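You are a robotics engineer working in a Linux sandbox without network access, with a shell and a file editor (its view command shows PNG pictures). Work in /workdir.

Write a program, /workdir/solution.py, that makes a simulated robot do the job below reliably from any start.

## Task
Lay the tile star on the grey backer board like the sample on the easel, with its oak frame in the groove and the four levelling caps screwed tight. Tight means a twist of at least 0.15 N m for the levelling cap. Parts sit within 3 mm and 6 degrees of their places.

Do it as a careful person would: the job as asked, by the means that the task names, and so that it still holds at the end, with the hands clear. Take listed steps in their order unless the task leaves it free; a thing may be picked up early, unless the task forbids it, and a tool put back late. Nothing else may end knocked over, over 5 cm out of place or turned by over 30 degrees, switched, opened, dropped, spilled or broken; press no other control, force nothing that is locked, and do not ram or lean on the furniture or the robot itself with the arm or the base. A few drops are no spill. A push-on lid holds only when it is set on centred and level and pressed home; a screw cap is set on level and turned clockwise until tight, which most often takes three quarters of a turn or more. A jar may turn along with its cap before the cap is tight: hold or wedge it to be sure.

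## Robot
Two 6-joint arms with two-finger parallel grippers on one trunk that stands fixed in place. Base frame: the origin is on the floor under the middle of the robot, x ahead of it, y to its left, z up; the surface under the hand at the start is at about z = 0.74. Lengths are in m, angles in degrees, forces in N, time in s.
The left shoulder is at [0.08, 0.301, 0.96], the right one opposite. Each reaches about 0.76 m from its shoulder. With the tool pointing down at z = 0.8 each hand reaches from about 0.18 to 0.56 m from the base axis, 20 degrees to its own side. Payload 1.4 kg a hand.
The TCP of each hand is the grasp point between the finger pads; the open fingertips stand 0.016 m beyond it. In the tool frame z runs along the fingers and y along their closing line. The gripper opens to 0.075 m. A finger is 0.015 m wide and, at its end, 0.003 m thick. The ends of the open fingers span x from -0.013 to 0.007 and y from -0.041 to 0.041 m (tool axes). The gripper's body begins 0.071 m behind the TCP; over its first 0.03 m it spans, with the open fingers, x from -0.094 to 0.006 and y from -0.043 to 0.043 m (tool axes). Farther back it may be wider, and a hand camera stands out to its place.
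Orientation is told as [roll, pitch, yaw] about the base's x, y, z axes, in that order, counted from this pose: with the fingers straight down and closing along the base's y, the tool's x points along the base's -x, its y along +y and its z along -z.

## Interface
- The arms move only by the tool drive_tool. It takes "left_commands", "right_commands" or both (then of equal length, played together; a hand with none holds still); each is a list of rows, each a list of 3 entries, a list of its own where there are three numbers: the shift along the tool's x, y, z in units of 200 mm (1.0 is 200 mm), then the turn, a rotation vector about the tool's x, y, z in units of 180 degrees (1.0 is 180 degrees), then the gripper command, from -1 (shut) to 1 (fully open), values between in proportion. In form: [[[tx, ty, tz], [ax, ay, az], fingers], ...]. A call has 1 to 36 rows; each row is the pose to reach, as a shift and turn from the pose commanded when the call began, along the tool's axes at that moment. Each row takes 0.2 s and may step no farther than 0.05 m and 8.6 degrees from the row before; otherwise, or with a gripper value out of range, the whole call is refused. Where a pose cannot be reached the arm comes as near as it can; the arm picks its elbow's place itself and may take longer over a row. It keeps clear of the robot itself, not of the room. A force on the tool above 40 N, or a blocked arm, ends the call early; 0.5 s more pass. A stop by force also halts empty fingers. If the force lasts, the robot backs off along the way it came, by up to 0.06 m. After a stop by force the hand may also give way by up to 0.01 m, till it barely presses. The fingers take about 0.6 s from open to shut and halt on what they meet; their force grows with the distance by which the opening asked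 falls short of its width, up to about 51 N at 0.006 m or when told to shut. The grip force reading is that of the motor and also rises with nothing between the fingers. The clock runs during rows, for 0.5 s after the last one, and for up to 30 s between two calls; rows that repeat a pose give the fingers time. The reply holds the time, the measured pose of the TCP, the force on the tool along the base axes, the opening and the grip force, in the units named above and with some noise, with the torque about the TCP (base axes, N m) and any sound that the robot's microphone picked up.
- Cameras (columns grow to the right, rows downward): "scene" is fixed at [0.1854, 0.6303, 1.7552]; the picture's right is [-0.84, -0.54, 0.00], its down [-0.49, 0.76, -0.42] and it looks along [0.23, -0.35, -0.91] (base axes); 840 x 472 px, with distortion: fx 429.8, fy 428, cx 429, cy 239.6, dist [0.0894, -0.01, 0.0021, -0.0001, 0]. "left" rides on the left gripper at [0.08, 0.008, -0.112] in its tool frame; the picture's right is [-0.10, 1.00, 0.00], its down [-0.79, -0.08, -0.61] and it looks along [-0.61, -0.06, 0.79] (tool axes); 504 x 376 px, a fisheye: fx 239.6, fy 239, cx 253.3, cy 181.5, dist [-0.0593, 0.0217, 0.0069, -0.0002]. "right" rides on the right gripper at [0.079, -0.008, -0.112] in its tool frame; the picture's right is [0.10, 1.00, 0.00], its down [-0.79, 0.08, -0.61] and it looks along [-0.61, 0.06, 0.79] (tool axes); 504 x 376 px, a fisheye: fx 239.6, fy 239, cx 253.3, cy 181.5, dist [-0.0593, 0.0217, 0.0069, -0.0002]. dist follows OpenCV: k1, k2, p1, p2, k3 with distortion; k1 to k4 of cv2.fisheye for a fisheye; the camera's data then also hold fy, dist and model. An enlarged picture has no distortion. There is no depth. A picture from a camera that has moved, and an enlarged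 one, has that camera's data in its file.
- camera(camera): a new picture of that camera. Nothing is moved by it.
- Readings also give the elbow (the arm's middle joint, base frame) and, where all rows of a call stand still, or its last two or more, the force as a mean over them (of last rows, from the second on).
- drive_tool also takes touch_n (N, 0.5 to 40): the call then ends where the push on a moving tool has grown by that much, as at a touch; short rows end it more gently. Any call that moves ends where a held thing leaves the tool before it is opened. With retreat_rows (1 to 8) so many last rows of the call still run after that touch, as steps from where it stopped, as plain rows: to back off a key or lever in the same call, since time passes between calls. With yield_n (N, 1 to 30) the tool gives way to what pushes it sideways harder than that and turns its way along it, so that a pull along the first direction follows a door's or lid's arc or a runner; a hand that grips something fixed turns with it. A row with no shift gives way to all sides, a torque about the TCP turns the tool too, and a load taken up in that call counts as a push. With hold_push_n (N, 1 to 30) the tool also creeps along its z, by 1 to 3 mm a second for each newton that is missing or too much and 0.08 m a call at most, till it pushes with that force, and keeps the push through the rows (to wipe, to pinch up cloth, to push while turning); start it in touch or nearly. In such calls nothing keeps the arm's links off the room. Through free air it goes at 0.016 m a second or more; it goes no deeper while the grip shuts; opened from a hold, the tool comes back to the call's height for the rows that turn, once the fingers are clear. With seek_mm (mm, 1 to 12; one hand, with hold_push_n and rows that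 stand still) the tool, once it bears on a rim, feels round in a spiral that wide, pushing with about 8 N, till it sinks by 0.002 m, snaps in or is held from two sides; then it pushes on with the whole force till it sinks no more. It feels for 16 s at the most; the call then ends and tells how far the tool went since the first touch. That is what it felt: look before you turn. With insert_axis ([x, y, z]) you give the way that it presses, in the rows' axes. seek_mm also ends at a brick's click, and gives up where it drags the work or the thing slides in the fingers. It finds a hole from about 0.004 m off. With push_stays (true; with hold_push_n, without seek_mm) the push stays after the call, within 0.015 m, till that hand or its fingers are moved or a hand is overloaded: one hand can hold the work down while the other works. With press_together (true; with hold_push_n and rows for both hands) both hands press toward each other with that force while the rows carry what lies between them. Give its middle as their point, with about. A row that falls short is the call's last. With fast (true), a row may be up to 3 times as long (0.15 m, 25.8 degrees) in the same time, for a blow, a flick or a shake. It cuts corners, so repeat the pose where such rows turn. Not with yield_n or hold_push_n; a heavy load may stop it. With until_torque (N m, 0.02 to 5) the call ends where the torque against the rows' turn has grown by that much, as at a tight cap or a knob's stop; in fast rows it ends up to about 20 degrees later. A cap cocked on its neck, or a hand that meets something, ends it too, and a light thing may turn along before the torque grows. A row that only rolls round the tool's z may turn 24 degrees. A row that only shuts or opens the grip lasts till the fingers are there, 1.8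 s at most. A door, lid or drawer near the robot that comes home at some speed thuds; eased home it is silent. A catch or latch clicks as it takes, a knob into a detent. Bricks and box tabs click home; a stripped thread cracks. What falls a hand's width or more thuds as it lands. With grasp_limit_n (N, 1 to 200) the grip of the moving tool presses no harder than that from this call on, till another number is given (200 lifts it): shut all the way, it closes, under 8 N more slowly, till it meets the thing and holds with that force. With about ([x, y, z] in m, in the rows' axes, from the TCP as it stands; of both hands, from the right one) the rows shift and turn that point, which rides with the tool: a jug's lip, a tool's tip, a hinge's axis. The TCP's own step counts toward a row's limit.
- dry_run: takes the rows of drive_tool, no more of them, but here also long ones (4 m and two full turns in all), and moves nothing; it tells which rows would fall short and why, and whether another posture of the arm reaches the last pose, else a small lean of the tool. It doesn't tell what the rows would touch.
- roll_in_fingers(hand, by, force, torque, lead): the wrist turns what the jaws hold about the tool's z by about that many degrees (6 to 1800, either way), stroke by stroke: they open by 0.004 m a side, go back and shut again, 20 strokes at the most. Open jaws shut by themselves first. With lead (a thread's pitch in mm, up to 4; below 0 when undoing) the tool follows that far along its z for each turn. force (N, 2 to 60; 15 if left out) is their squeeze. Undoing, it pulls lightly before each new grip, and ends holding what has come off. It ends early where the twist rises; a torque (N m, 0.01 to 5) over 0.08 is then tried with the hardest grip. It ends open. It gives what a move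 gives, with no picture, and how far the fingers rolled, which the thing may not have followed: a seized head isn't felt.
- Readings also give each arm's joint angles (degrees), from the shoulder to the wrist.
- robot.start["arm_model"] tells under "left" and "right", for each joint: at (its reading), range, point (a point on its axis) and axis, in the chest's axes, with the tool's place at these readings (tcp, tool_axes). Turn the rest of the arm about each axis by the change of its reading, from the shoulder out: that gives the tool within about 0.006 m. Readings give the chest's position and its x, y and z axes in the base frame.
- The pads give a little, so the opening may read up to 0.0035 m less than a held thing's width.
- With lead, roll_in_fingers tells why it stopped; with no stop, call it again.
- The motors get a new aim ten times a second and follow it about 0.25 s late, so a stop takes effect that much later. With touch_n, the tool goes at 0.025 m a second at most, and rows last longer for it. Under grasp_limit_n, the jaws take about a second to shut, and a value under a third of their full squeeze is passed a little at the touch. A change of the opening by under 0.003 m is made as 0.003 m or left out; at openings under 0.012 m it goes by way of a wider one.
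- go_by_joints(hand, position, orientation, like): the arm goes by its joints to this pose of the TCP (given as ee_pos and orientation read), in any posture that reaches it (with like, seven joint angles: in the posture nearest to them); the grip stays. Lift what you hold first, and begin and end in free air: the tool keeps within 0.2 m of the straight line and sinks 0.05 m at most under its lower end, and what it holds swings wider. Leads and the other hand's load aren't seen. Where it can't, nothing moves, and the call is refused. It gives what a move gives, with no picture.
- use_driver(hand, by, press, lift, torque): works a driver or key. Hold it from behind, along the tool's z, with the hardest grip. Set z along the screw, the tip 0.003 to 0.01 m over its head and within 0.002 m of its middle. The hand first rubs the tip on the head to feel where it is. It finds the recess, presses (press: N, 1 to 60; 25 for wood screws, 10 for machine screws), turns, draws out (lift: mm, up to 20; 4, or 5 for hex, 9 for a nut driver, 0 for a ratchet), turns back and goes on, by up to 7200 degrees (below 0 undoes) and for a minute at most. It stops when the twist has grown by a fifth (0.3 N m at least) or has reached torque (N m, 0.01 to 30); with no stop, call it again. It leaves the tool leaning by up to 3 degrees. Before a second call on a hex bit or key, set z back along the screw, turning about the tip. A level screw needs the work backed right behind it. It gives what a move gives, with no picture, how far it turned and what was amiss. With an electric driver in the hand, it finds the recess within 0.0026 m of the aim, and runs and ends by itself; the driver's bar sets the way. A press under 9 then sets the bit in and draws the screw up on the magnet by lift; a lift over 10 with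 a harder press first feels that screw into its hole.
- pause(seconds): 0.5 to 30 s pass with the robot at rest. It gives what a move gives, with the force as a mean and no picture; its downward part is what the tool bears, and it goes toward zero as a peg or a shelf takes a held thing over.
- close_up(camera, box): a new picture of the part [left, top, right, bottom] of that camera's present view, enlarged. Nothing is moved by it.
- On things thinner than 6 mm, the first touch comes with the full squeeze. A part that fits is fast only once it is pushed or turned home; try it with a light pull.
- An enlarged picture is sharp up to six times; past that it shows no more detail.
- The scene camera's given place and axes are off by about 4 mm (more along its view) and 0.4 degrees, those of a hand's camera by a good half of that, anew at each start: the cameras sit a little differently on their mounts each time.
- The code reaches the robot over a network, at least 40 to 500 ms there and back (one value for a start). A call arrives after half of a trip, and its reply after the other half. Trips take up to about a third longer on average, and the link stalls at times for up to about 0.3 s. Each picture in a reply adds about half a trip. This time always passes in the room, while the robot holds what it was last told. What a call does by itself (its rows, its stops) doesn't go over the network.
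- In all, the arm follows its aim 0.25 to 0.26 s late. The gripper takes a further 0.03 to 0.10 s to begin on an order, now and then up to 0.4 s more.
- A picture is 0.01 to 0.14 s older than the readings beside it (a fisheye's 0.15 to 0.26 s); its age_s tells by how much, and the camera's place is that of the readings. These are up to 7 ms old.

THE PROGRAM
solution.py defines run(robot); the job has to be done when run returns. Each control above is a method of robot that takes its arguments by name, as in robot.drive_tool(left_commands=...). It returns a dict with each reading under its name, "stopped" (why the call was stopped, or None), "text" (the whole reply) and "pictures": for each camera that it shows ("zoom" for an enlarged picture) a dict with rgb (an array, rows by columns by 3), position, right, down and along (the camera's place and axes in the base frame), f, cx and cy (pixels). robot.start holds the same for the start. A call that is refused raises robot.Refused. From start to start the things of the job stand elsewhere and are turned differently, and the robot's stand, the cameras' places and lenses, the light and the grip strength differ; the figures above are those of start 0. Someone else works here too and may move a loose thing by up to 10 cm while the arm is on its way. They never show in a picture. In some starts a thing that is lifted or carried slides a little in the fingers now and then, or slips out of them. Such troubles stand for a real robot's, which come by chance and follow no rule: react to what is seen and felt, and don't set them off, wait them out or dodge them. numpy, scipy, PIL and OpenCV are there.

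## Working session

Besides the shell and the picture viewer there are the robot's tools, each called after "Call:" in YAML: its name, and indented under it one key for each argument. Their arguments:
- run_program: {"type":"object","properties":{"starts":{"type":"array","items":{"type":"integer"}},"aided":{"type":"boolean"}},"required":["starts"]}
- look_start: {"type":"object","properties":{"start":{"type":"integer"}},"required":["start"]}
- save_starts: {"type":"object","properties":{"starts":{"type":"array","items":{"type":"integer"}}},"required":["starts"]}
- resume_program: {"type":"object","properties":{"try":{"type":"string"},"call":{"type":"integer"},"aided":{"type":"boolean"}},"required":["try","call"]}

Start 0 reads:
time: 0.0
left_ee_pos: [0.2882, 0.3207, 0.9687]
left_orientation: [0.0, 0.1, -0.4]
left_contact_force: [-0.5, 0.7, -0.7]
left_moment: [0.0, 0.01, 0.01]
left_opening: 0.075
left_grasp_force: 0.1
left_joint angles: [-4.3, 0.3, 0.0, 106.8, 72.9, 90.0, -4.7]
left_elbow: [0.0819, 0.302, 1.2241]
right_ee_pos: [0.3151, -0.3484, 0.9638]
right_orientation: [-0.7, 0.2, -0.1]
right_contact_force: [-0.2, -0.4, 1.0]
right_moment: [-0.02, 0.03, 0.01]
right_opening: 0.075
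right_grasp_force: 0.1
right_joint angles: [-8.8, 6.9, 0.0, 101.0, 72.2, 90.7, -8.7]
right_elbow: [0.1108, -0.308, 1.2221]
chest position: [-0.0, -0.0001, 0.9602]
chest axes: [[1.0, -0.0002, 0.0], [0.0002, 1.0, 0.0], [0.0, 0.0, 1.0]]
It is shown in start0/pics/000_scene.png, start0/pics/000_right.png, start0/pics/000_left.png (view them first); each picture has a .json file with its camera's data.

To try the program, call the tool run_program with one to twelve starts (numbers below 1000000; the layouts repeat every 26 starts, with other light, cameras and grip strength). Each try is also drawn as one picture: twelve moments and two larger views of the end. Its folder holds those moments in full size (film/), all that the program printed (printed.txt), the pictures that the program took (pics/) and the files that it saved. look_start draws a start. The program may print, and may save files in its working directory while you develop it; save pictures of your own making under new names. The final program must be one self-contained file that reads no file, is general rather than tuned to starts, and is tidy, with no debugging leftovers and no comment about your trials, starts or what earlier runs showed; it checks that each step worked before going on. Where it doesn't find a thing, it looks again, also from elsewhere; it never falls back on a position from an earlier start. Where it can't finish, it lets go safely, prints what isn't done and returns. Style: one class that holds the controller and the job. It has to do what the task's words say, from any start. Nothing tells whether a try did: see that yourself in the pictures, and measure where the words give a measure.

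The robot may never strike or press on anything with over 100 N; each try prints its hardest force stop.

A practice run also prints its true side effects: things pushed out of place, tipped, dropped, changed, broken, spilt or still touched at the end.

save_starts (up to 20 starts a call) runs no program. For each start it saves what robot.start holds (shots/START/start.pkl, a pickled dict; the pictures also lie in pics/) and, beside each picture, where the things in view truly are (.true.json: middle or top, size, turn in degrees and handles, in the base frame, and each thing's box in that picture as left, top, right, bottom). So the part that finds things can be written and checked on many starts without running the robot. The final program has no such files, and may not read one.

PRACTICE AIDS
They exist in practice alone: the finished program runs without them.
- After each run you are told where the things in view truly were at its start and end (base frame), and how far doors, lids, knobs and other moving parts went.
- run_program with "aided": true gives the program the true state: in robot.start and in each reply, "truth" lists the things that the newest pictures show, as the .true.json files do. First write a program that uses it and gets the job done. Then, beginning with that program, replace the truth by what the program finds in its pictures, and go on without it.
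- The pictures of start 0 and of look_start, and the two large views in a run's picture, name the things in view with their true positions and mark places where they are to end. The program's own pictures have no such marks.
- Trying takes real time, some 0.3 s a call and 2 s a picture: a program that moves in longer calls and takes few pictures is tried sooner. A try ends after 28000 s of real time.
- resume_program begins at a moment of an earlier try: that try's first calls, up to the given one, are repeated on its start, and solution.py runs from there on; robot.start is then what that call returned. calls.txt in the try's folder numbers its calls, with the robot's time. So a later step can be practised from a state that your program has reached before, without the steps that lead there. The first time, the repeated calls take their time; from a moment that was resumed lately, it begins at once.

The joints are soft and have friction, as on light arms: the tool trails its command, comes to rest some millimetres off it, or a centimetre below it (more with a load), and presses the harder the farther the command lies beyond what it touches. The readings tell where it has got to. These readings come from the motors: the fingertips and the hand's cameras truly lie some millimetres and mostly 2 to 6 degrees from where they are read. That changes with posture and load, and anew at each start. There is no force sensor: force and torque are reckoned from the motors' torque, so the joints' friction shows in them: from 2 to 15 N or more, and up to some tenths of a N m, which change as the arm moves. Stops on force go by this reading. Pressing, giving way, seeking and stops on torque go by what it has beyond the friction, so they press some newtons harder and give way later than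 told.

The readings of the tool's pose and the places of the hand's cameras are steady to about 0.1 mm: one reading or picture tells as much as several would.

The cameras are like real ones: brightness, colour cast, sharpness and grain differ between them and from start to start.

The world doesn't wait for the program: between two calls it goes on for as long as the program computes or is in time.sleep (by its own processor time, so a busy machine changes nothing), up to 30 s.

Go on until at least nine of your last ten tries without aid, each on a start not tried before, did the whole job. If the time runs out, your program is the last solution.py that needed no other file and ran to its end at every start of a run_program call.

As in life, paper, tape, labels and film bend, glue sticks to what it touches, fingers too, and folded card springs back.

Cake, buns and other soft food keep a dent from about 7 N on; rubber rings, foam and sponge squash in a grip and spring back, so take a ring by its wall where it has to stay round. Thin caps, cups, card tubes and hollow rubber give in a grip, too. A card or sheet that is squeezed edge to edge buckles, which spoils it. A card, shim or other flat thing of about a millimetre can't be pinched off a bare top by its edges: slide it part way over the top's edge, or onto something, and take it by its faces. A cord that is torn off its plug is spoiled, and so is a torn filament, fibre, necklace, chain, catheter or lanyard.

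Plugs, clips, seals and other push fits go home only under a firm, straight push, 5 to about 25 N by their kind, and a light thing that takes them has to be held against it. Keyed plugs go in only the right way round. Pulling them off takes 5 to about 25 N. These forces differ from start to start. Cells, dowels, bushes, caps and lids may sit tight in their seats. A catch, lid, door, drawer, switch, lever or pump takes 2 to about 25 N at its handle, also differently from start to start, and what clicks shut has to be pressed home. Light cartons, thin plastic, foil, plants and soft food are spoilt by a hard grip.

```bash
cd /workdir; ls -laR . | head -50; cat start0/pics/*.json; nproc; free -g; python3 -c "import cv2, scipy, numpy; print(cv2.__version__, scipy.__version__, numpy.__version__)"; python3 --version
```

```text
.:
total 16
drwxr-xr-x  4 agent agent 4096 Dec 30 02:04 .
drwxr-xr-x 22 root  root  4096 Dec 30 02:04 ..
drwxr-xr-x  2 agent agent 4096 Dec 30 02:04 pics
drwxr-xr-x  3 agent agent 4096 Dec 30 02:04 start0

./pics:
total 8
drwxr-xr-x 2 agent agent 4096 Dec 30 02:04 .
drwxr-xr-x 4 agent agent 4096 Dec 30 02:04 ..

./start0:
total 12
drwxr-xr-x 3 agent agent 4096 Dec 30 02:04 .
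drwxr-xr-x 4 agent agent 4096 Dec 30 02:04 ..
drwxr-xr-x 2 agent agent 4096 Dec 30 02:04 pics

./start0/pics:
total 1008
drwxr-xr-x 2 agent agent   4096 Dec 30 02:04 .
drwxr-xr-x 3 agent agent   4096 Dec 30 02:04 ..
-rw-r--r-- 1 agent agent    275 Jan  1  1970 000_left.json
-rw-r--r-- 1 agent agent 243931 Jan  1  1970 000_left.png
-rw-r--r-- 1 agent agent    275 Jan  1  1970 000_right.json
-rw-r--r-- 1 agent agent 264811 Jan  1  1970 000_right.png
-rw-r--r-- 1 agent agent    276 Jan  1  1970 000_scene.json
-rw-r--r-- 1 agent agent 497497 Jan  1  1970 000_scene.png
{"position": [0.2092, 0.3301, 1.0812], "right": [0.1051, 0.9944, -0.001], "down": [0.7874, -0.0826, 0.6108], "along": [0.6073, -0.065, -0.7918], "f": 239.6, "cx": 253.3, "cy": 181.5, "fy": 239.0, "dist": [-0.0593, 0.0217, 0.0069, -0.0002], "model": "fisheye", "age_s": 0.177}{"position": [0.2357, -0.354, 1.0761], "right": [-0.0943, 0.9955, -0.0117], "down": [0.7896, 0.082, 0.6081], "along": [0.6063, 0.0481, -0.7938], "f": 239.6, "cx": 253.3, "cy": 181.5, "fy": 239.0, "dist": [-0.0593, 0.0217, 0.0069, -0.0002], "model": "fisheye", "age_s": 0.162}{"position": [0.1854, 0.6303, 1.7552], "right": [-0.8411, -0.5409, 0.0], "down": [-0.4909, 0.7633, -0.4199], "along": [0.2271, -0.3532, -0.9075], "f": 429.8, "cx": 429.0, "cy": 239.6, "fy": 428.0, "dist": [0.0894, -0.01, 0.0021, -0.0001, 0], "model": "radial", "age_s": 0.109}2
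               total        used        free      shared  buff/cache   available
Mem:               3           0           3           0           0           3
Swap:              0           0           0
4.12.0 1.16.1 2.3.5
Python 3.13.15
```

View /workdir/start0/pics/000_scene.png

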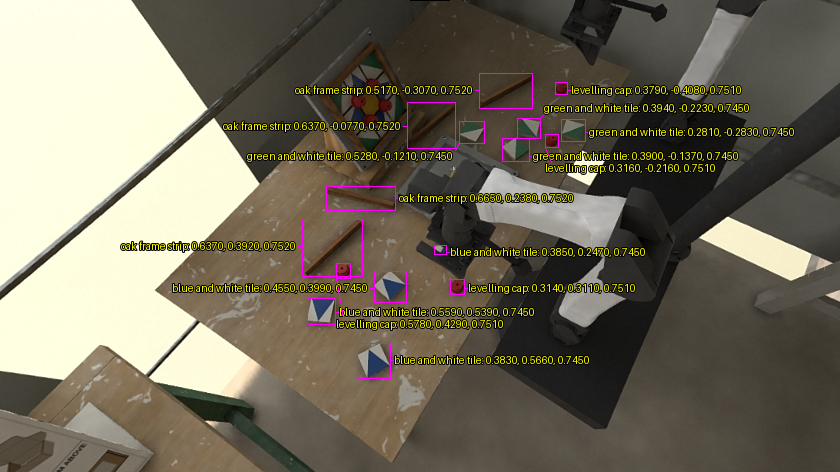

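View /workdir/start0/pics/000_right.png

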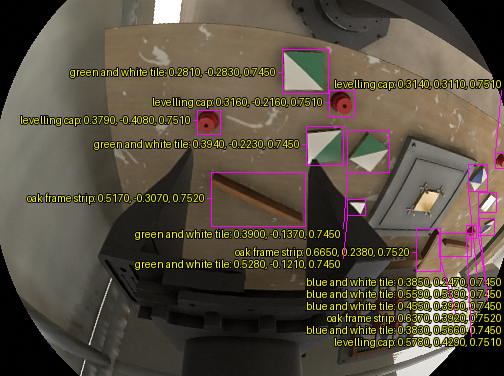

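View /workdir/start0/pics/000_left.png

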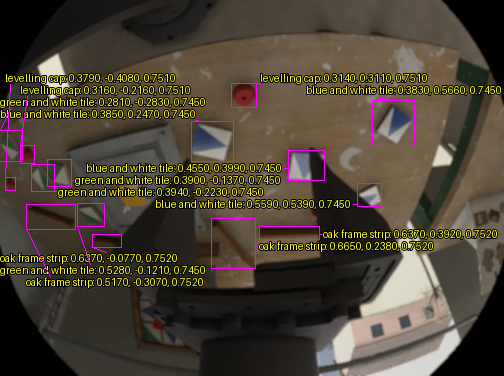

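Call:
save_starts:
  starts: [0,1,2,3,4,5,6,7,8,9,10,11,12]

```text
shots/0: start.pkl, pics/000_scene.true.json, pics/000_right.true.json, pics/000_left.true.json
shots/1: start.pkl, pics/000_scene.true.json, pics/000_right.true.json, pics/000_left.true.json
shots/2: start.pkl, pics/000_scene.true.json, pics/000_right.true.json, pics/000_left.true.json
shots/3: start.pkl, pics/000_scene.true.json, pics/000_right.true.json, pics/000_left.true.json
shots/4: start.pkl, pics/000_scene.true.json, pics/000_right.true.json, pics/000_left.true.json
shots/5: start.pkl, pics/000_scene.true.json, pics/000_right.true.json, pics/000_left.true.json
shots/6: start.pkl, pics/000_scene.true.json, pics/000_right.true.json, pics/000_left.true.json
shots/7: start.pkl, pics/000_scene.true.json, pics/000_right.true.json, pics/000_left.true.json
shots/8: start.pkl, pics/000_scene.true.json, pics/000_right.true.json, pics/000_left.true.json
shots/9: start.pkl, pics/000_scene.true.json, pics/000_right.true.json, pics/000_left.true.json
shots/10: start.pkl, pics/000_scene.true.json, pics/000_right.true.json, pics/000_left.true.json
shots/11: start.pkl, pics/000_scene.true.json, pics/000_right.true.json, pics/000_left.true.json
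shots/12: start.pkl, pics/000_scene.true.json, pics/000_right.true.json, pics/000_left.true.json
```

Call:
look_start:
  start: 1

```text
time: 0.0
left_ee_pos: [0.3011, 0.1436, 0.9688]
left_orientation: [0.1, -0.1, -0.3]
left_contact_force: [-0.2, 0.2, -0.1]
left_moment: [-0.01, 0.05, 0.01]
left_opening: 0.0749
left_grasp_force: 0.1
left_joint angles: [28.8, 11.6, 0.0, 94.3, 74.1, 90.1, 28.5]
left_elbow: [0.1241, 0.2651, 1.2189]
right_ee_pos: [0.2766, -0.4369, 0.9994]
right_orientation: [-0.6, 0.3, -0.1]
right_contact_force: [-0.6, 0.5, -0.4]
right_moment: [0.0, 0.0, 0.0]
right_opening: 0.0749
right_grasp_force: 0.0
right_joint angles: [-27.4, 5.0, 0.0, 95.1, 80.0, 90.6, -27.3]
right_elbow: [0.0979, -0.3201, 1.2229]
chest position: [-0.0001, 0.0001, 0.96]
chest axes: [[1.0, -0.0002, 0.0], [0.0002, 1.0, 0.0], [0.0, 0.0, 1.0]]
pictures: runs/002_start1/pics/000_scene.png, runs/002_start1/pics/000_right.png, runs/002_start1/pics/000_left.png
```

```bash
cd /workdir; ls -R shots/0; cat shots/0/pics/000_scene.true.json; echo; python3 -c "
import pickle
d=pickle.load(open('shots/0/start.pkl','rb'))
for k,v in d.items():
    if k=='pictures':
        for c,p in v.items(): print(c,{a:(b if a!='rgb' else b.shape) for a,b in p.items()})
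    else: print(k,repr(v))
"
```

```text
shots/0:
pics
start.pkl

shots/0/pics:
000_left.json
000_left.png
000_left.true.json
000_right.json
000_right.png
000_right.true.json
000_scene.json
000_scene.png
000_scene.true.json
{"time_s": 0.0, "things": [{"name": "blue and white tile", "centre": [0.385, 0.247, 0.745], "size": [0.056, 0.056, 0.01], "yaw": -25.0, "tilt": 0, "foot_top_z": [0.74, 0.75], "box": [434, 245, 446, 254]}, {"name": "green and white tile", "centre": [0.394, -0.223, 0.745], "size": [0.056, 0.056, 0.01], "yaw": 17.0, "tilt": 0, "foot_top_z": [0.74, 0.75], "box": [517, 118, 540, 138]}, {"name": "oak frame strip", "centre": [0.665, 0.238, 0.752], "size": [0.191, 0.012, 0.024], "yaw": -162.0, "tilt": 0, "foot_top_z": [0.74, 0.764], "box": [326, 186, 395, 210]}, {"name": "blue and white tile", "centre": [0.559, 0.539, 0.745], "size": [0.056, 0.056, 0.01], "yaw": 28.0, "tilt": 0, "foot_top_z": [0.74, 0.75], "box": [307, 298, 335, 324]}, {"name": "green and white tile", "centre": [0.281, -0.283, 0.745], "size": [0.056, 0.056, 0.01], "yaw": 102.0, "tilt": 0, "foot_top_z": [0.74, 0.75], "box": [561, 119, 585, 141]}, {"name": "oak frame strip", "centre": [0.637, -0.077, 0.752], "size": [0.191, 0.012, 0.024], "yaw": -100.0, "tilt": 0, "foot_top_z": [0.74, 0.764], "box": [407, 102, 455, 148]}, {"name": "blue and white tile", "centre": [0.455, 0.399, 0.745], "size": [0.056, 0.056, 0.01], "yaw": -100.0, "tilt": 0, "foot_top_z": [0.74, 0.75], "box": [374, 271, 406, 302]}, {"name": "green and white tile", "centre": [0.39, -0.137, 0.745], "size": [0.056, 0.056, 0.01], "yaw": 161.0, "tilt": 0, "foot_top_z": [0.74, 0.75], "box": [502, 138, 529, 161]}, {"name": "oak frame strip", "centre": [0.637, 0.392, 0.752], "size": [0.191, 0.012, 0.024], "yaw": 81.0, "tilt": 0, "foot_top_z":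 [0.74, 0.764], "box": [302, 219, 362, 276]}, {"name": "blue and white tile", "centre": [0.383, 0.566, 0.745], "size": [0.056, 0.056, 0.01], "yaw": -119.0, "tilt": 0, "foot_top_z": [0.74, 0.75], "box": [357, 343, 390, 378]}, {"name": "green and white tile", "centre": [0.528, -0.121, 0.745], "size": [0.056, 0.056, 0.01], "yaw": -86.0, "tilt": 0, "foot_top_z": [0.74, 0.75], "box": [459, 121, 484, 143]}, {"name": "oak frame strip", "centre": [0.517, -0.307, 0.752], "size": [0.191, 0.012, 0.024], "yaw": 66.0, "tilt": 0, "foot_top_z": [0.74, 0.764], "box": [479, 73, 532, 108]}, {"name": "levelling cap", "centre": [0.578, 0.429, 0.751], "size": [0.034, 0.032, 0.022], "yaw": 105.0, "tilt": 0, "foot_top_z": [0.74, 0.762], "box": [336, 263, 350, 278]}, {"name": "levelling cap", "centre": [0.316, -0.216, 0.751], "size": [0.034, 0.032, 0.022], "yaw": 92.0, "tilt": 0, "foot_top_z": [0.74, 0.762], "box": [545, 134, 558, 147]}, {"name": "levelling cap", "centre": [0.314, 0.311, 0.751], "size": [0.034, 0.032, 0.022], "yaw": 4.0, "tilt": 0, "foot_top_z": [0.74, 0.762], "box": [450, 279, 464, 294]}, {"name": "levelling cap", "centre": [0.379, -0.408, 0.751], "size": [0.034, 0.032, 0.022], "yaw": 81.0, "tilt": 0, "foot_top_z": [0.74, 0.762], "box": [555, 82, 567, 94]}]}
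stopped None
text 'time: 0.0\nleft_ee_pos: [0.2882, 0.3207, 0.9687]\nleft_orientation: [0.0, 0.1, -0.4]\nleft_contact_force: [-0.5, 0.7, -0.7]\nleft_moment: [0.0, 0.01, 0.01]\nleft_opening: 0.075\nleft_grasp_force: 0.1\nleft_joint angles: [-4.3, 0.3, 0.0, 106.8, 72.9, 90.0, -4.7]\nleft_elbow: [0.0819, 0.302, 1.2241]\nright_ee_pos: [0.3151, -0.3484, 0.9638]\nright_orientation: [-0.7, 0.2, -0.1]\nright_contact_force: [-0.2, -0.4, 1.0]\nright_moment: [-0.02, 0.03, 0.01]\nright_opening: 0.075\nright_grasp_force: 0.1\nright_joint angles: [-8.8, 6.9, 0.0, 101.0, 72.2, 90.7, -8.7]\nright_elbow: [0.1108, -0.308, 1.2221]\nchest position: [-0.0, -0.0001, 0.9602]\nchest axes: [[1.0, -0.0002, 0.0], [0.0002, 1.0, 0.0], [0.0, 0.0, 1.0]]'
time 0.0
left_ee_pos [0.2882, 0.3207, 0.9687]
left_orientation [0.0, 0.1, -0.4]
left_contact_force [-0.5, 0.7, -0.7]
left_moment [0.0, 0.01, 0.01]
left_opening 0.075
left_grasp_force 0.1
left_joint angles [-4.3, 0.3, 0.0, 106.8, 72.9, 90.0, -4.7]
left_elbow [0.0819, 0.302, 1.2241]
right_ee_pos [0.3151, -0.3484, 0.9638]
right_orientation [-0.7, 0.2, -0.1]
right_contact_force [-0.2, -0.4, 1.0]
right_moment [-0.02, 0.03, 0.01]
right_opening 0.075
right_grasp_force 0.1
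right_joint angles [-8.8, 6.9, 0.0, 101.0, 72.2, 90.7, -8.7]
right_elbow [0.1108, -0.308, 1.2221]
chest position [-0.0, -0.0001, 0.9602]
chest axes [[1.0, -0.0002, 0.0], [0.0002, 1.0, 0.0], [0.0, 0.0, 1.0]]
scene {'position': array([0.1854, 0.6303, 1.7552]), 'right': array([-0.8411, -0.5409,  0.    ]), 'down': array([-0.4909,  0.7633, -0.4199]), 'along': array([ 0.2271, -0.3532, -0.9075]), 'f': 429.8, 'cx': 429.0, 'cy': 239.6, 'fy': 428.0, 'dist': array([ 0.0894, -0.01  ,  0.0021, -0.0001,  0.    ]), 'model': 'radial', 'age_s': 0.109, 'rgb': (472, 840, 3)}
right {'position': array([ 0.2357, -0.354 ,  1.0761]), 'right': array([-0.0943,  0.9955, -0.0117]), 'down': array([0.7896, 0.082 , 0.6081]), 'along': array([ 0.6063,  0.0481, -0.7938]), 'f': 239.6, 'cx': 253.3, 'cy': 181.5, 'fy': 239.0, 'dist': array([-0.0593,  0.0217,  0.0069, -0.0002]), 'model': 'fisheye', 'age_s': 0.162, 'rgb': (376, 504, 3)}
left {'position': array([0.2092, 0.3301, 1.0812]), 'right': array([ 0.1051,  0.9944, -0.001 ]), 'down': array([ 0.7874, -0.0826,  0.6108]), 'along': array([ 0.6073, -0.065 , -0.7918]), 'f': 239.6, 'cx': 253.3, 'cy': 181.5, 'fy': 239.0, 'dist': array([-0.0593,  0.0217,  0.0069, -0.0002]), 'model': 'fisheye', 'age_s': 0.177, 'rgb': (376, 504, 3)}
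arm_model {'left': {'at': [-4.32, 0.34, 0.0, 106.83, 72.95, 89.99, -4.71], 'range': [[-148.0, 173.0], [-88.0, 118.0], [0.0, 0.0], [2.0, 175.0], [-88.0, 88.0], [2.0, 178.0], [-118.0, 118.0]], 'point': [[0.06, 0.3, -0.0409], [0.0799, 0.3015, 0.0], [0.0799, 0.3015, 0.0], [0.0815, 0.3016, 0.264], [0.3326, 0.3206, 0.249], [0.3718, 0.3235, 0.1749], [0.3324, 0.3206, 0.1397]], 'axis': [[0.0, 0.0, -1.0], [-0.0753, 0.9972, 0.0], [0.0, 0.0, 0.0], [-0.0753, 0.9972, 0.0], [-0.0753, 0.9972, 0.0], [0.9972, 0.0753, -0.0021], [0.0021, 0.0004, 1.0]], 'slides': [False, False, False, False, False, False, False], 'tcp': [0.2881, 0.3208, 0.0088], 'tool_axes': [[-1.0, 0.0068, 0.002], [0.0068, 1.0, -0.0004], [-0.0021, -0.0004, -1.0]]}, 'right': {'at': [-8.76, 6.94, 0.0, 100.98, 72.21, 90.71, -8.65], 'range': [[-148.0, 173.0], [-88.0, 118.0], [0.0, 0.0], [2.0, 175.0], [-88.0, 88.0], [2.0, 178.0], [-118.0, 118.0]], 'point': [[0.06, -0.3, -0.0409], [0.0798, -0.303, 0.0], [0.0798, -0.303, 0.0], [0.1113, -0.3079, 0.2621], [0.3599, -0.3462, 0.2438], [0.3988, -0.3522, 0.1697], [0.3596, -0.3466, 0.1345]], 'axis': [[0.0, 0.0, 1.0], [0.1523, 0.9883, 0.0], [0.0, 0.0, 0.0], [0.1523, 0.9883, 0.0], [0.1523, 0.9883, 0.0], [-0.9883, 0.1523, 0.0023], [-0.0042, -0.0119, -0.9999]], 'slides': [False, False, False, False, False, False, False], 'tcp': [0.3151, -0.3481, 0.0037], 'tool_axes': [[-1.0, 0.0019, 0.0041], [0.0018, 0.9999, -0.0119], [-0.0042, -0.0119, -0.9999]]}}
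```

View /workdir/runs/002_start1/pics/000_scene.png

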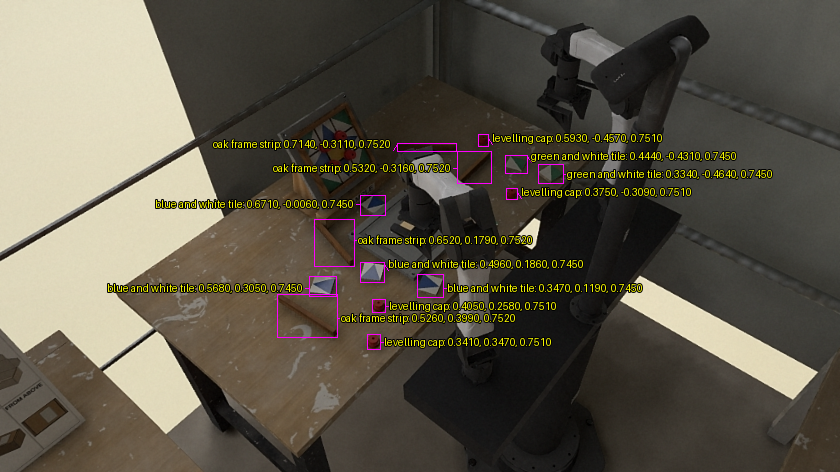

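```bash
cd /workdir; mkdir -p v; python3 -c "
import cv2,numpy as np
ims=[cv2.imread(f'shots/{i}/pics/000_scene.png') for i in range(12)]
cv2.imwrite('v/a.png',np.vstack([np.hstack(ims[i*2:i*2+2]) for i in range(3)]))
cv2.imwrite('v/b.png',np.vstack([np.hstack(ims[i*2:i*2+2]) for i in range(3,6)]))
"; python3 -c "
import json
for i in range(13):
    print(i, open(f'/workdir/shots/{i}/pics/000_scene.json').read()[:200])
"
```

```text
0 {"position": [0.1854, 0.6303, 1.7552], "right": [-0.8411, -0.5409, 0.0], "down": [-0.4909, 0.7633, -0.4199], "along": [0.2271, -0.3532, -0.9075], "f": 429.8, "cx": 429.0, "cy": 239.6, "fy": 428.0, "di
1 {"position": [-0.3134, 0.9173, 2.1191], "right": [-0.7709, -0.637, 0.0], "down": [-0.4768, 0.577, -0.6631], "along": [0.4224, -0.5112, -0.7485], "f": 634.0, "cx": 429.0, "cy": 239.6, "fy": 631.4, "dis
2 {"position": [-0.3433, 0.8579, 2.1714], "right": [-0.7689, -0.6393, 0.0], "down": [-0.4925, 0.5923, -0.6376], "along": [0.4077, -0.4903, -0.7703], "f": 634.0, "cx": 429.0, "cy": 239.6, "fy": 631.4, "d
3 {"position": [-0.23, 0.9424, 2.2186], "right": [-0.7934, -0.6087, 0.0], "down": [-0.4794, 0.6249, -0.6162], "along": [0.3751, -0.4889, -0.7876], "f": 634.0, "cx": 429.0, "cy": 239.6, "fy": 631.4, "dis
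4 {"position": [0.2798, -0.6551, 1.747], "right": [0.9486, -0.3166, 0.0], "down": [-0.2619, -0.7846, -0.562], "along": [0.1779, 0.5331, -0.8271], "f": 428.2, "cx": 429.0, "cy": 239.6, "fy": 426.4, "dist
5 {"position": [-0.3737, 0.9785, 2.1446], "right": [-0.746, -0.666, 0.0], "down": [-0.4868, 0.5453, -0.6824], "along": [0.4544, -0.509, -0.731], "f": 634.0, "cx": 429.0, "cy": 239.6, "fy": 631.4, "dist"
6 {"position": [-0.1071, 1.4062, 1.7876], "right": [-0.9075, -0.42, 0.0], "down": [-0.2344, 0.5065, -0.8298], "along": [0.3485, -0.753, -0.5581], "f": 634.0, "cx": 429.0, "cy": 239.6, "fy": 631.4, "dist
7 {"position": [0.1611, -0.5985, 1.718], "right": [0.8938, -0.4485, 0.0], "down": [-0.3721, -0.7415, -0.5583], "along": [0.2504, 0.499, -0.8296], "f": 525.2, "cx": 429.0, "cy": 239.6, "fy": 523.1, "dist
8 {"position": [-0.0612, -0.3668, 2.168], "right": [0.5776, -0.8163, 0.0], "down": [-0.7478, -0.5291, -0.401], "along": [0.3273, 0.2316, -0.9161], "f": 634.0, "cx": 429.0, "cy": 239.6, "fy": 631.4, "dis
9 {"position": [0.2216, 1.0476, 1.185], "right": [-0.9818, -0.19, 0.0], "down": [-0.0773, 0.3995, -0.9135], "along": [0.1736, -0.8968, -0.4069], "f": 597.9, "cx": 429.0, "cy": 239.6, "fy": 595.4, "dist"
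10 {"position": [0.2481, 0.5634, 1.7135], "right": [-0.905, -0.4254, 0.0], "down": [-0.3709, 0.7891, -0.4897], "along": [0.2083, -0.4432, -0.8719], "f": 477.6, "cx": 429.0, "cy": 239.6, "fy": 475.7, "dis
11 {"position": [0.1138, 0.7708, 1.4109], "right": [-0.8654, -0.501, 0.0], "down": [-0.305, 0.5268, -0.7934], "along": [0.3975, -0.6867, -0.6087], "f": 634.0, "cx": 429.0, "cy": 239.6, "fy": 631.4, "dist
12 {"position": [-0.0804, -0.7179, 2.0381], "right": [0.8129, -0.5823, 0.0], "down": [-0.4997, -0.6976, -0.5134], "along": [0.299, 0.4174, -0.8581], "f": 634.0, "cx": 429.0, "cy": 239.6, "fy": 631.4, "di
```

View /workdir/v/a.png

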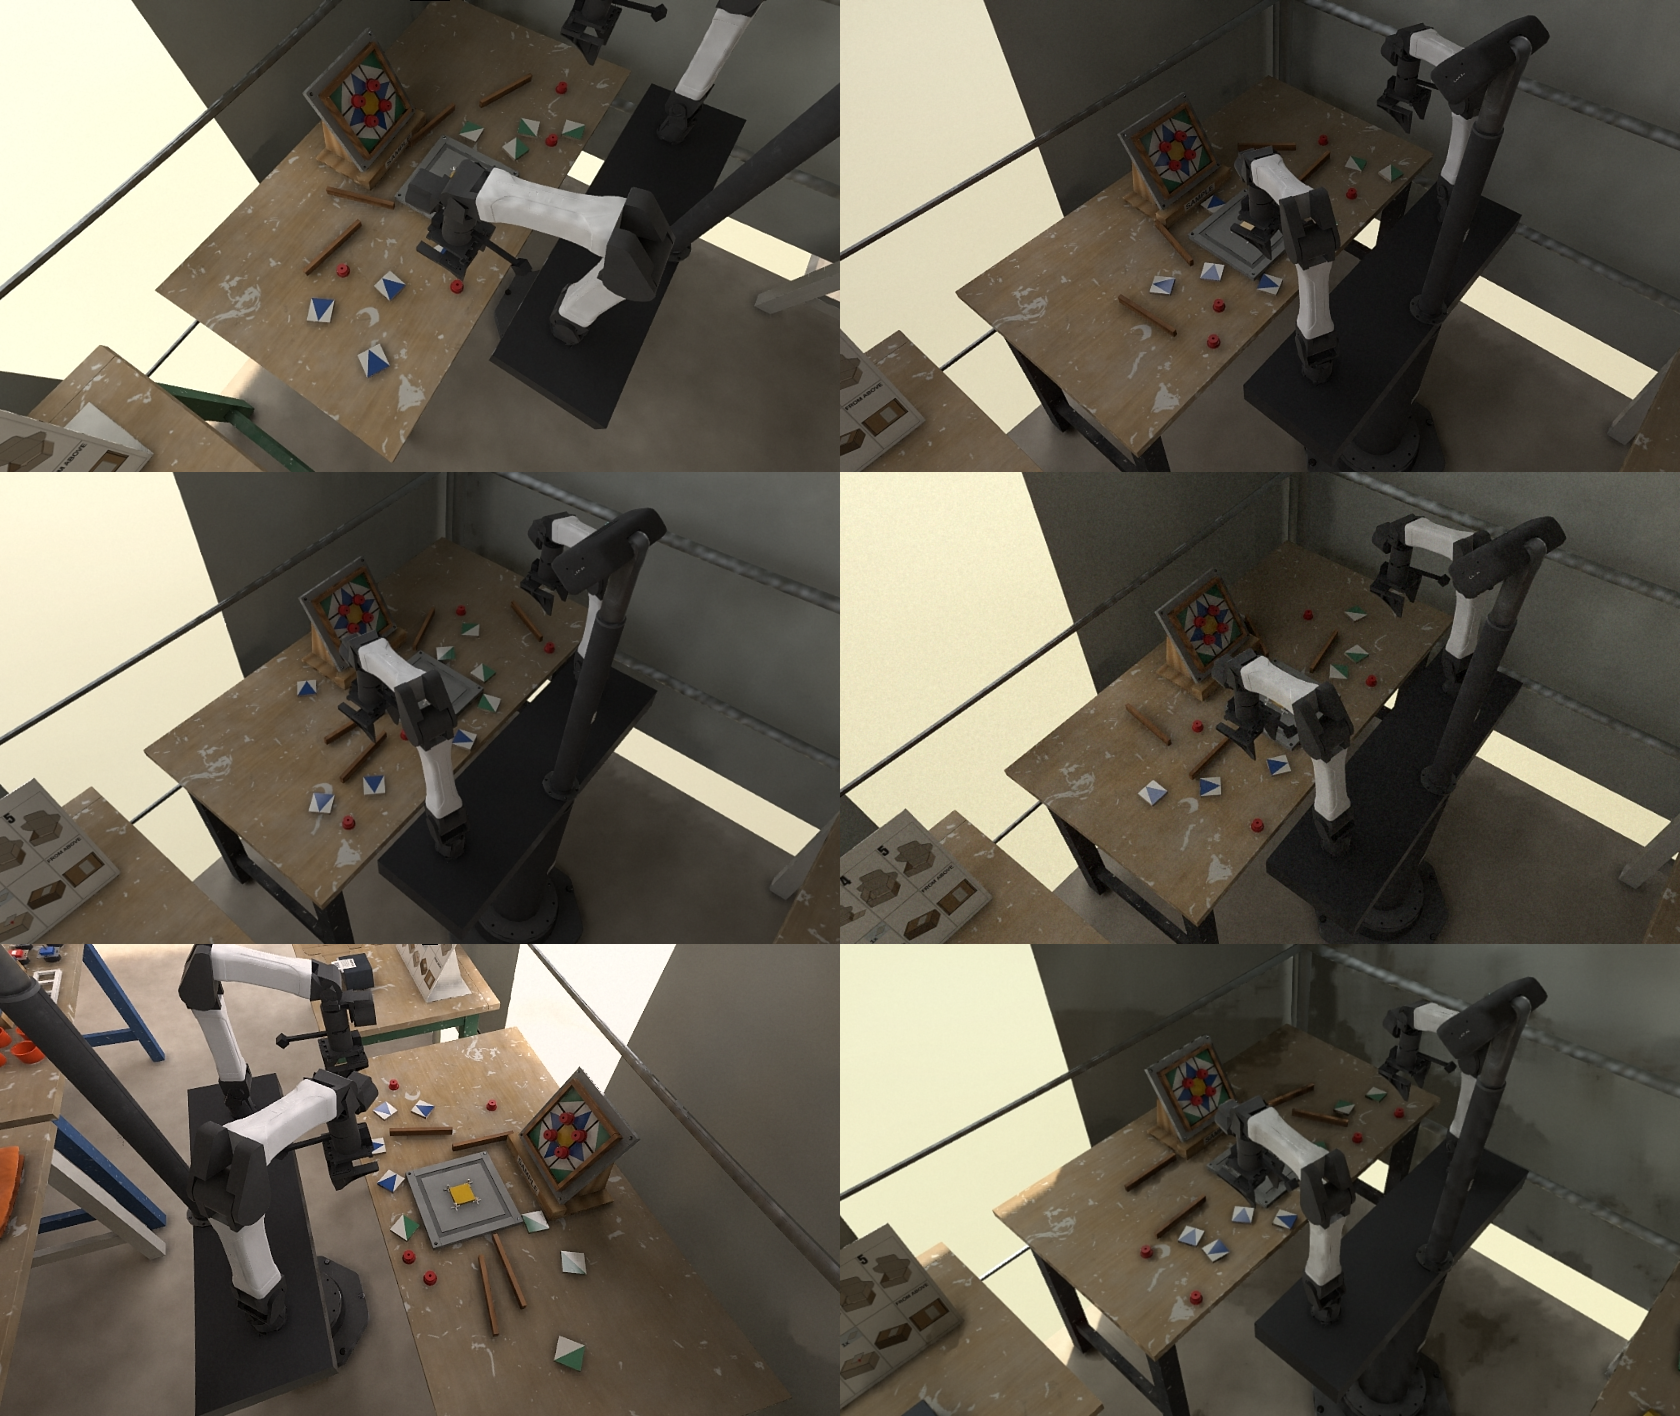

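View /workdir/v/b.png

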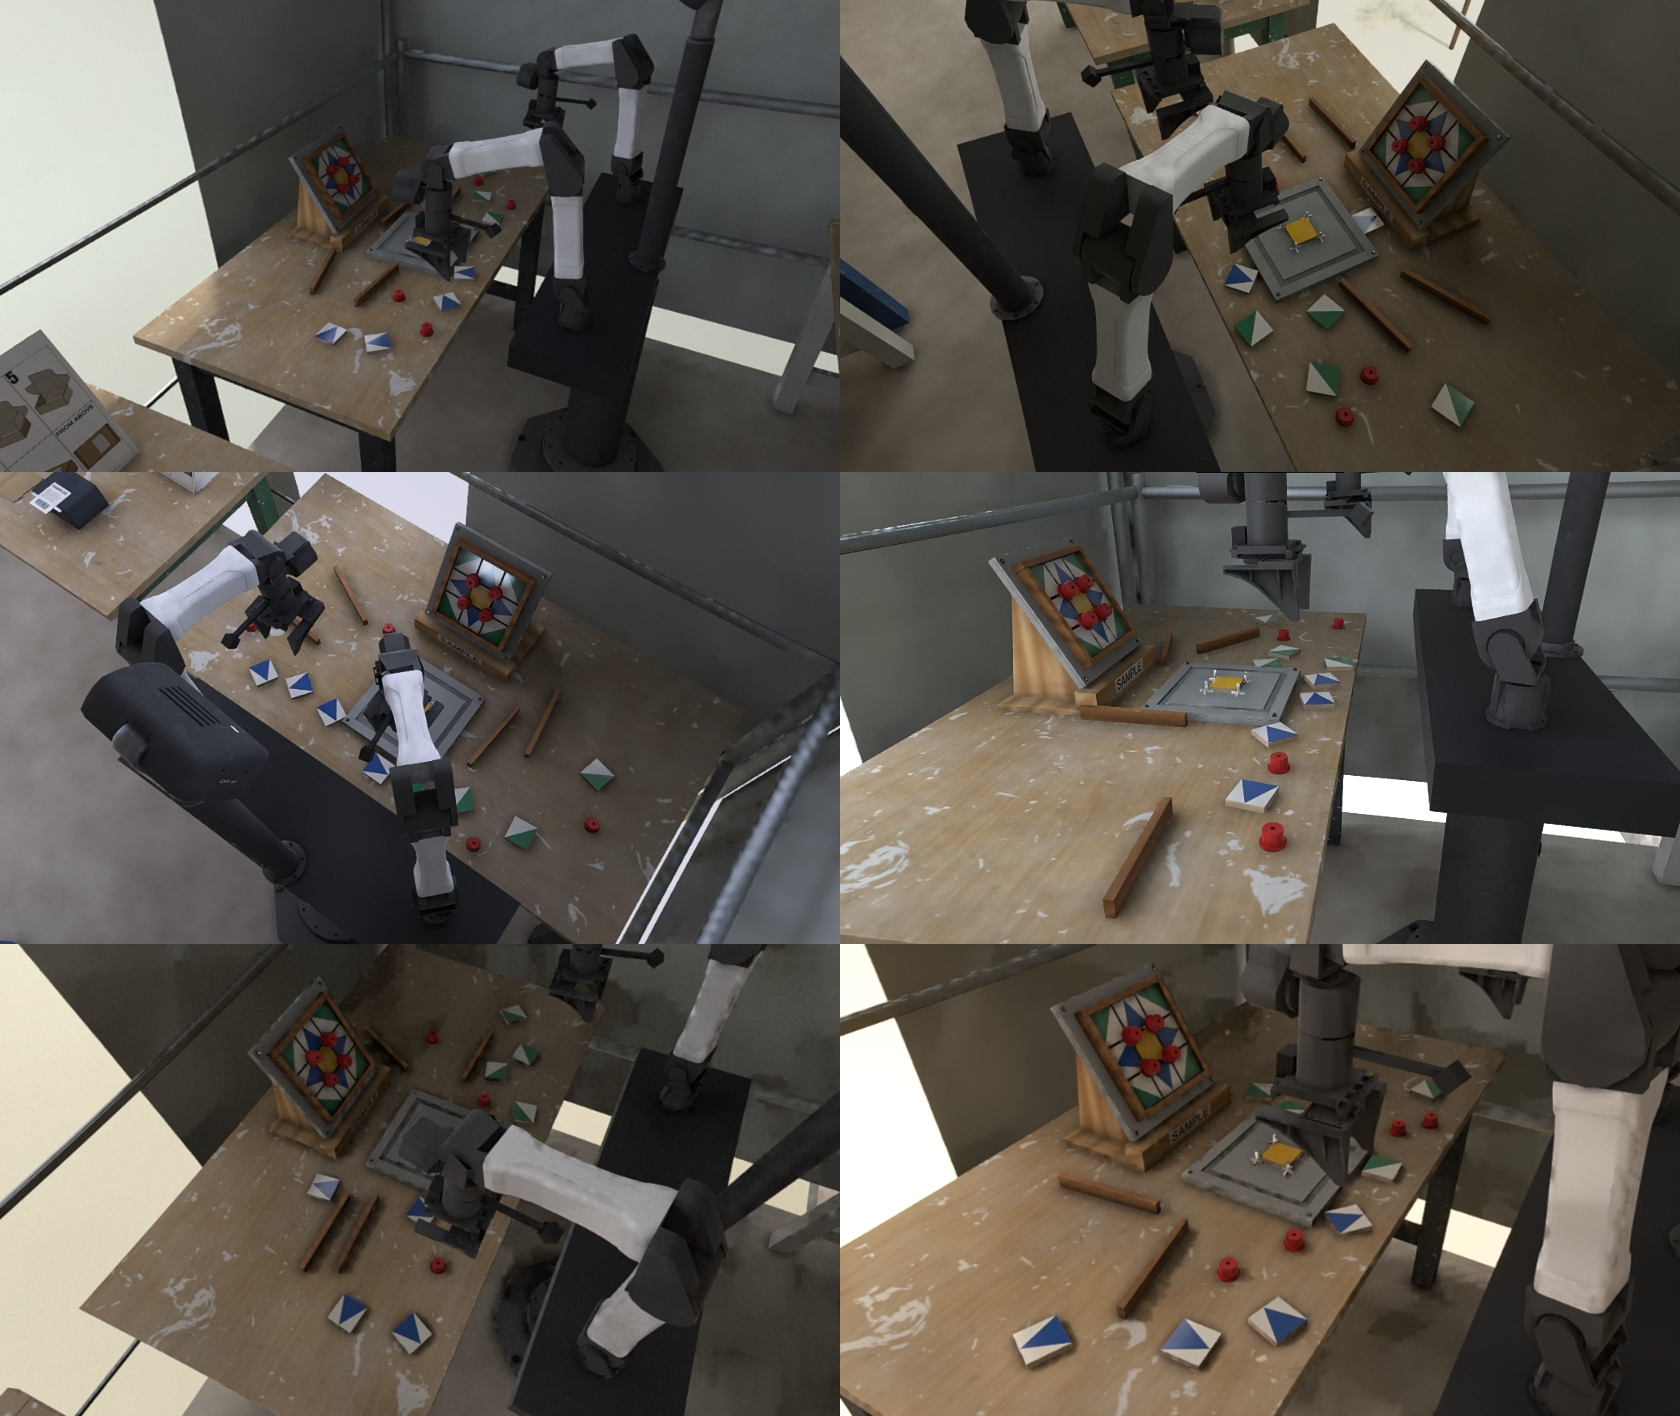

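Call:
save_starts:
  starts: [13,14,15,16,17,18,19,20,21,22,23,24,25]

```text
shots/13: start.pkl, pics/000_scene.true.json, pics/000_right.true.json, pics/000_left.true.json
shots/14: start.pkl, pics/000_scene.true.json, pics/000_right.true.json, pics/000_left.true.json
shots/15: start.pkl, pics/000_scene.true.json, pics/000_right.true.json, pics/000_left.true.json
shots/16: start.pkl, pics/000_scene.true.json, pics/000_right.true.json, pics/000_left.true.json
shots/17: start.pkl, pics/000_scene.true.json, pics/000_right.true.json, pics/000_left.true.json
shots/18: start.pkl, pics/000_scene.true.json, pics/000_right.true.json, pics/000_left.true.json
shots/19: start.pkl, pics/000_scene.true.json, pics/000_right.true.json, pics/000_left.true.json
shots/20: start.pkl, pics/000_scene.true.json, pics/000_right.true.json, pics/000_left.true.json
shots/21: start.pkl, pics/000_scene.true.json, pics/000_right.true.json, pics/000_left.true.json
shots/22: start.pkl, pics/000_scene.true.json, pics/000_right.true.json, pics/000_left.true.json
shots/23: start.pkl, pics/000_scene.true.json, pics/000_right.true.json, pics/000_left.true.json
shots/24: start.pkl, pics/000_scene.true.json, pics/000_right.true.json, pics/000_left.true.json
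shots/25: start.pkl, pics/000_scene.true.json, pics/000_right.true.json, pics/000_left.true.json
```

```bash
cd /workdir; cat > solution.py <<'EOF'
import numpy as np, cv2, pickle
def run(robot):
    print(robot.start.get('truth'))
    print([a for a in dir(robot) if not a.startswith('_')])
    for i,box in enumerate([[140,60,320,240],[320,170,460,270],[350,190,430,235],[400,330,470,390],[380,295,450,350],[220,380,320,450]]):
        r=robot.close_up(camera='scene',box=box)
        print(r['text'])
        print({k:(v if k!='rgb' else v.shape) for k,v in r['pictures']['zoom'].items()})
    r=robot.drive_tool(left_commands=[[[0,0,0],[0,0,0],1]]*3)
    print(r['text']); print(r.keys(), r['pictures'].keys())
    r=robot.close_up(camera='left',box=[100,100,300,300])
    print({k:(v if k!='rgb' else v.shape) for k,v in r['pictures']['zoom'].items()})
    r=robot.close_up(camera='left',box=[0,0,504,376])
    print({k:(v if k!='rgb' else v.shape) for k,v in r['pictures']['zoom'].items()})
    r=robot.dry_run(left_commands=[[[-2,0,0],[0,0,0],1]])
    print(r)
EOF
```

```text
(no output)
```

Call:
run_program:
  starts: [9]
  aided: true

```text
start 9: the program ran to its end; ended at 8 s after 10 calls; force stops 0; side effects: none; picture: runs/004_start9/film.png
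truly, at the start (base frame, m): blue and white tile middle [0.342, -0.082, 0.745], turned -153.0 degrees; green and white tile middle [0.319, -0.187, 0.745], turned -168.0 degrees; oak frame strip middle [0.483, 0.508, 0.752], turned -88.0 degrees; blue and white tile middle [0.386, 0.362, 0.745], turned -10.0 degrees; green and white tile middle [0.446, -0.248, 0.745], turned 69.0 degrees; oak frame strip middle [0.589, -0.297, 0.752], turned 55.0 degrees; blue and white tile middle [0.391, 0.173, 0.745], turned -139.0 degrees; green and white tile middle [0.468, -0.154, 0.745], turned 110.0 degrees; oak frame strip middle [0.642, 0.157, 0.752], turned 180.0 degrees; blue and white tile middle [0.34, 0.02, 0.745], turned -163.0 degrees; green and white tile middle [0.534, -0.511, 0.745], turned 131.0 degrees; oak frame strip middle [0.716, -0.219, 0.752], turned -74.0 degrees; levelling cap middle [0.366, 0.275, 0.751], turned -163.0 degrees; levelling cap middle [0.345, -0.484, 0.751], turned -77.0 degrees; levelling cap middle [0.341, 0.454, 0.751], turned 67.0 degrees; levelling cap middle [0.469, -0.361, 0.751], turned -154.0 degrees
truly, at the end (base frame, m): blue and white tile middle [0.342, -0.082, 0.745], turned -153.0 degrees; green and white tile middle [0.319, -0.187, 0.745], turned -168.0 degrees; oak frame strip middle [0.483, 0.508, 0.752], turned -88.0 degrees; blue and white tile middle [0.386, 0.362, 0.745], turned -10.0 degrees; green and white tile middle [0.446, -0.248, 0.745], turned 69.0 degrees; oak frame strip middle [0.589, -0.297, 0.752], turned 55.0 degrees; blue and white tile middle [0.391, 0.173, 0.745], turned -139.0 degrees; green and white tile middle [0.468, -0.154, 0.745], turned 110.0 degrees; oak frame strip middle [0.642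, 0.157, 0.752], turned 180.0 degrees; blue and white tile middle [0.34, 0.02, 0.745], turned -163.0 degrees; green and white tile middle [0.534, -0.511, 0.745], turned 131.0 degrees; oak frame strip middle [0.716, -0.219, 0.752], turned -74.0 degrees; levelling cap middle [0.366, 0.275, 0.751], turned -163.0 degrees; levelling cap middle [0.345, -0.484, 0.751], turned -77.0 degrees; levelling cap middle [0.341, 0.454, 0.751], turned 67.0 degrees; levelling cap middle [0.469, -0.361, 0.751], turned -154.0 degrees
e shoulder); short by 0.302 m and 0.0 degrees; no clear posture reaches the last pose from here)', 'truth': [{'name': 'blue and white tile', 'centre': [0.342, -0.082, 0.745], 'size': [0.056, 0.056, 0.01], 'yaw': -153.0, 'tilt': 0, 'foot_top_z': [0.74, 0.75]}, {'name': 'green and white tile', 'centre': [0.319, -0.187, 0.745], 'size': [0.056, 0.056, 0.01], 'yaw': -168.0, 'tilt': 0, 'foot_top_z': [0.74, 0.75]}, {'name': 'oak frame strip', 'centre': [0.483, 0.508, 0.752], 'size': [0.191, 0.012, 0.024], 'yaw': -88.0, 'tilt': 0, 'foot_top_z': [0.74, 0.764]}, {'name': 'blue and white tile', 'centre': [0.386, 0.362, 0.745], 'size': [0.056, 0.056, 0.01], 'yaw': -10.0, 'tilt': 0, 'foot_top_z': [0.74, 0.75]}, {'name': 'green and white tile', 'centre': [0.446, -0.248, 0.745], 'size': [0.056, 0.056, 0.01], 'yaw': 69.0, 'tilt': 0, 'foot_top_z': [0.74, 0.75]}, {'name': 'oak frame strip', 'centre': [0.589, -0.297, 0.752], 'size': [0.191, 0.012, 0.024], 'yaw': 55.0, 'tilt': 0, 'foot_top_z': [0.74, 0.764]}, {'name': 'blue and white tile', 'centre': [0.391, 0.173, 0.745], 'size': [0.056, 0.056, 0.01], 'yaw': -139.0, 'tilt': 0, 'foot_top_z': [0.74, 0.75]}, {'name': 'green and white tile', 'centre': [0.468, -0.154, 0.745], 'size': [0.056, 0.056, 0.01], 'yaw': 110.0, 'tilt': 0, 'foot_top_z':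 [0.74, 0.75]}, {'name': 'oak frame strip', 'centre': [0.642, 0.157, 0.752], 'size': [0.191, 0.012, 0.024], 'yaw': 180.0, 'tilt': 0, 'foot_top_z': [0.74, 0.764]}, {'name': 'blue and white tile', 'centre': [0.34, 0.02, 0.745], 'size': [0.056, 0.056, 0.01], 'yaw': -163.0, 'tilt': 0, 'foot_top_z': [0.74, 0.75]}, {'name': 'green and white tile', 'centre': [0.534, -0.511, 0.745], 'size': [0.056, 0.056, 0.01], 'yaw': 131.0, 'tilt': 0, 'foot_top_z': [0.74, 0.75]}, {'name': 'oak frame strip', 'centre': [0.716, -0.219, 0.752], 'size': [0.191, 0.012, 0.024], 'yaw': -74.0, 'tilt': 0, 'foot_top_z': [0.74, 0.764]}, {'name': 'levelling cap', 'centre': [0.366, 0.275, 0.751], 'size': [0.034, 0.032, 0.022], 'yaw': -163.0, 'tilt': 0, 'foot_top_z': [0.74, 0.762]}, {'name': 'levelling cap', 'centre': [0.345, -0.484, 0.751], 'size': [0.034, 0.032, 0.022], 'yaw': -77.0, 'tilt': 0, 'foot_top_z': [0.74, 0.762]}, {'name': 'levelling cap', 'centre': [0.341, 0.454, 0.751], 'size': [0.034, 0.032, 0.022], 'yaw': 67.0, 'tilt': 0, 'foot_top_z': [0.74, 0.762]}, {'name': 'levelling cap', 'centre': [0.469, -0.361, 0.751], 'size': [0.034, 0.032, 0.022], 'yaw': -154.0, 'tilt': 0, 'foot_top_z': [0.74, 0.762]}], 'pictures': {}}
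```

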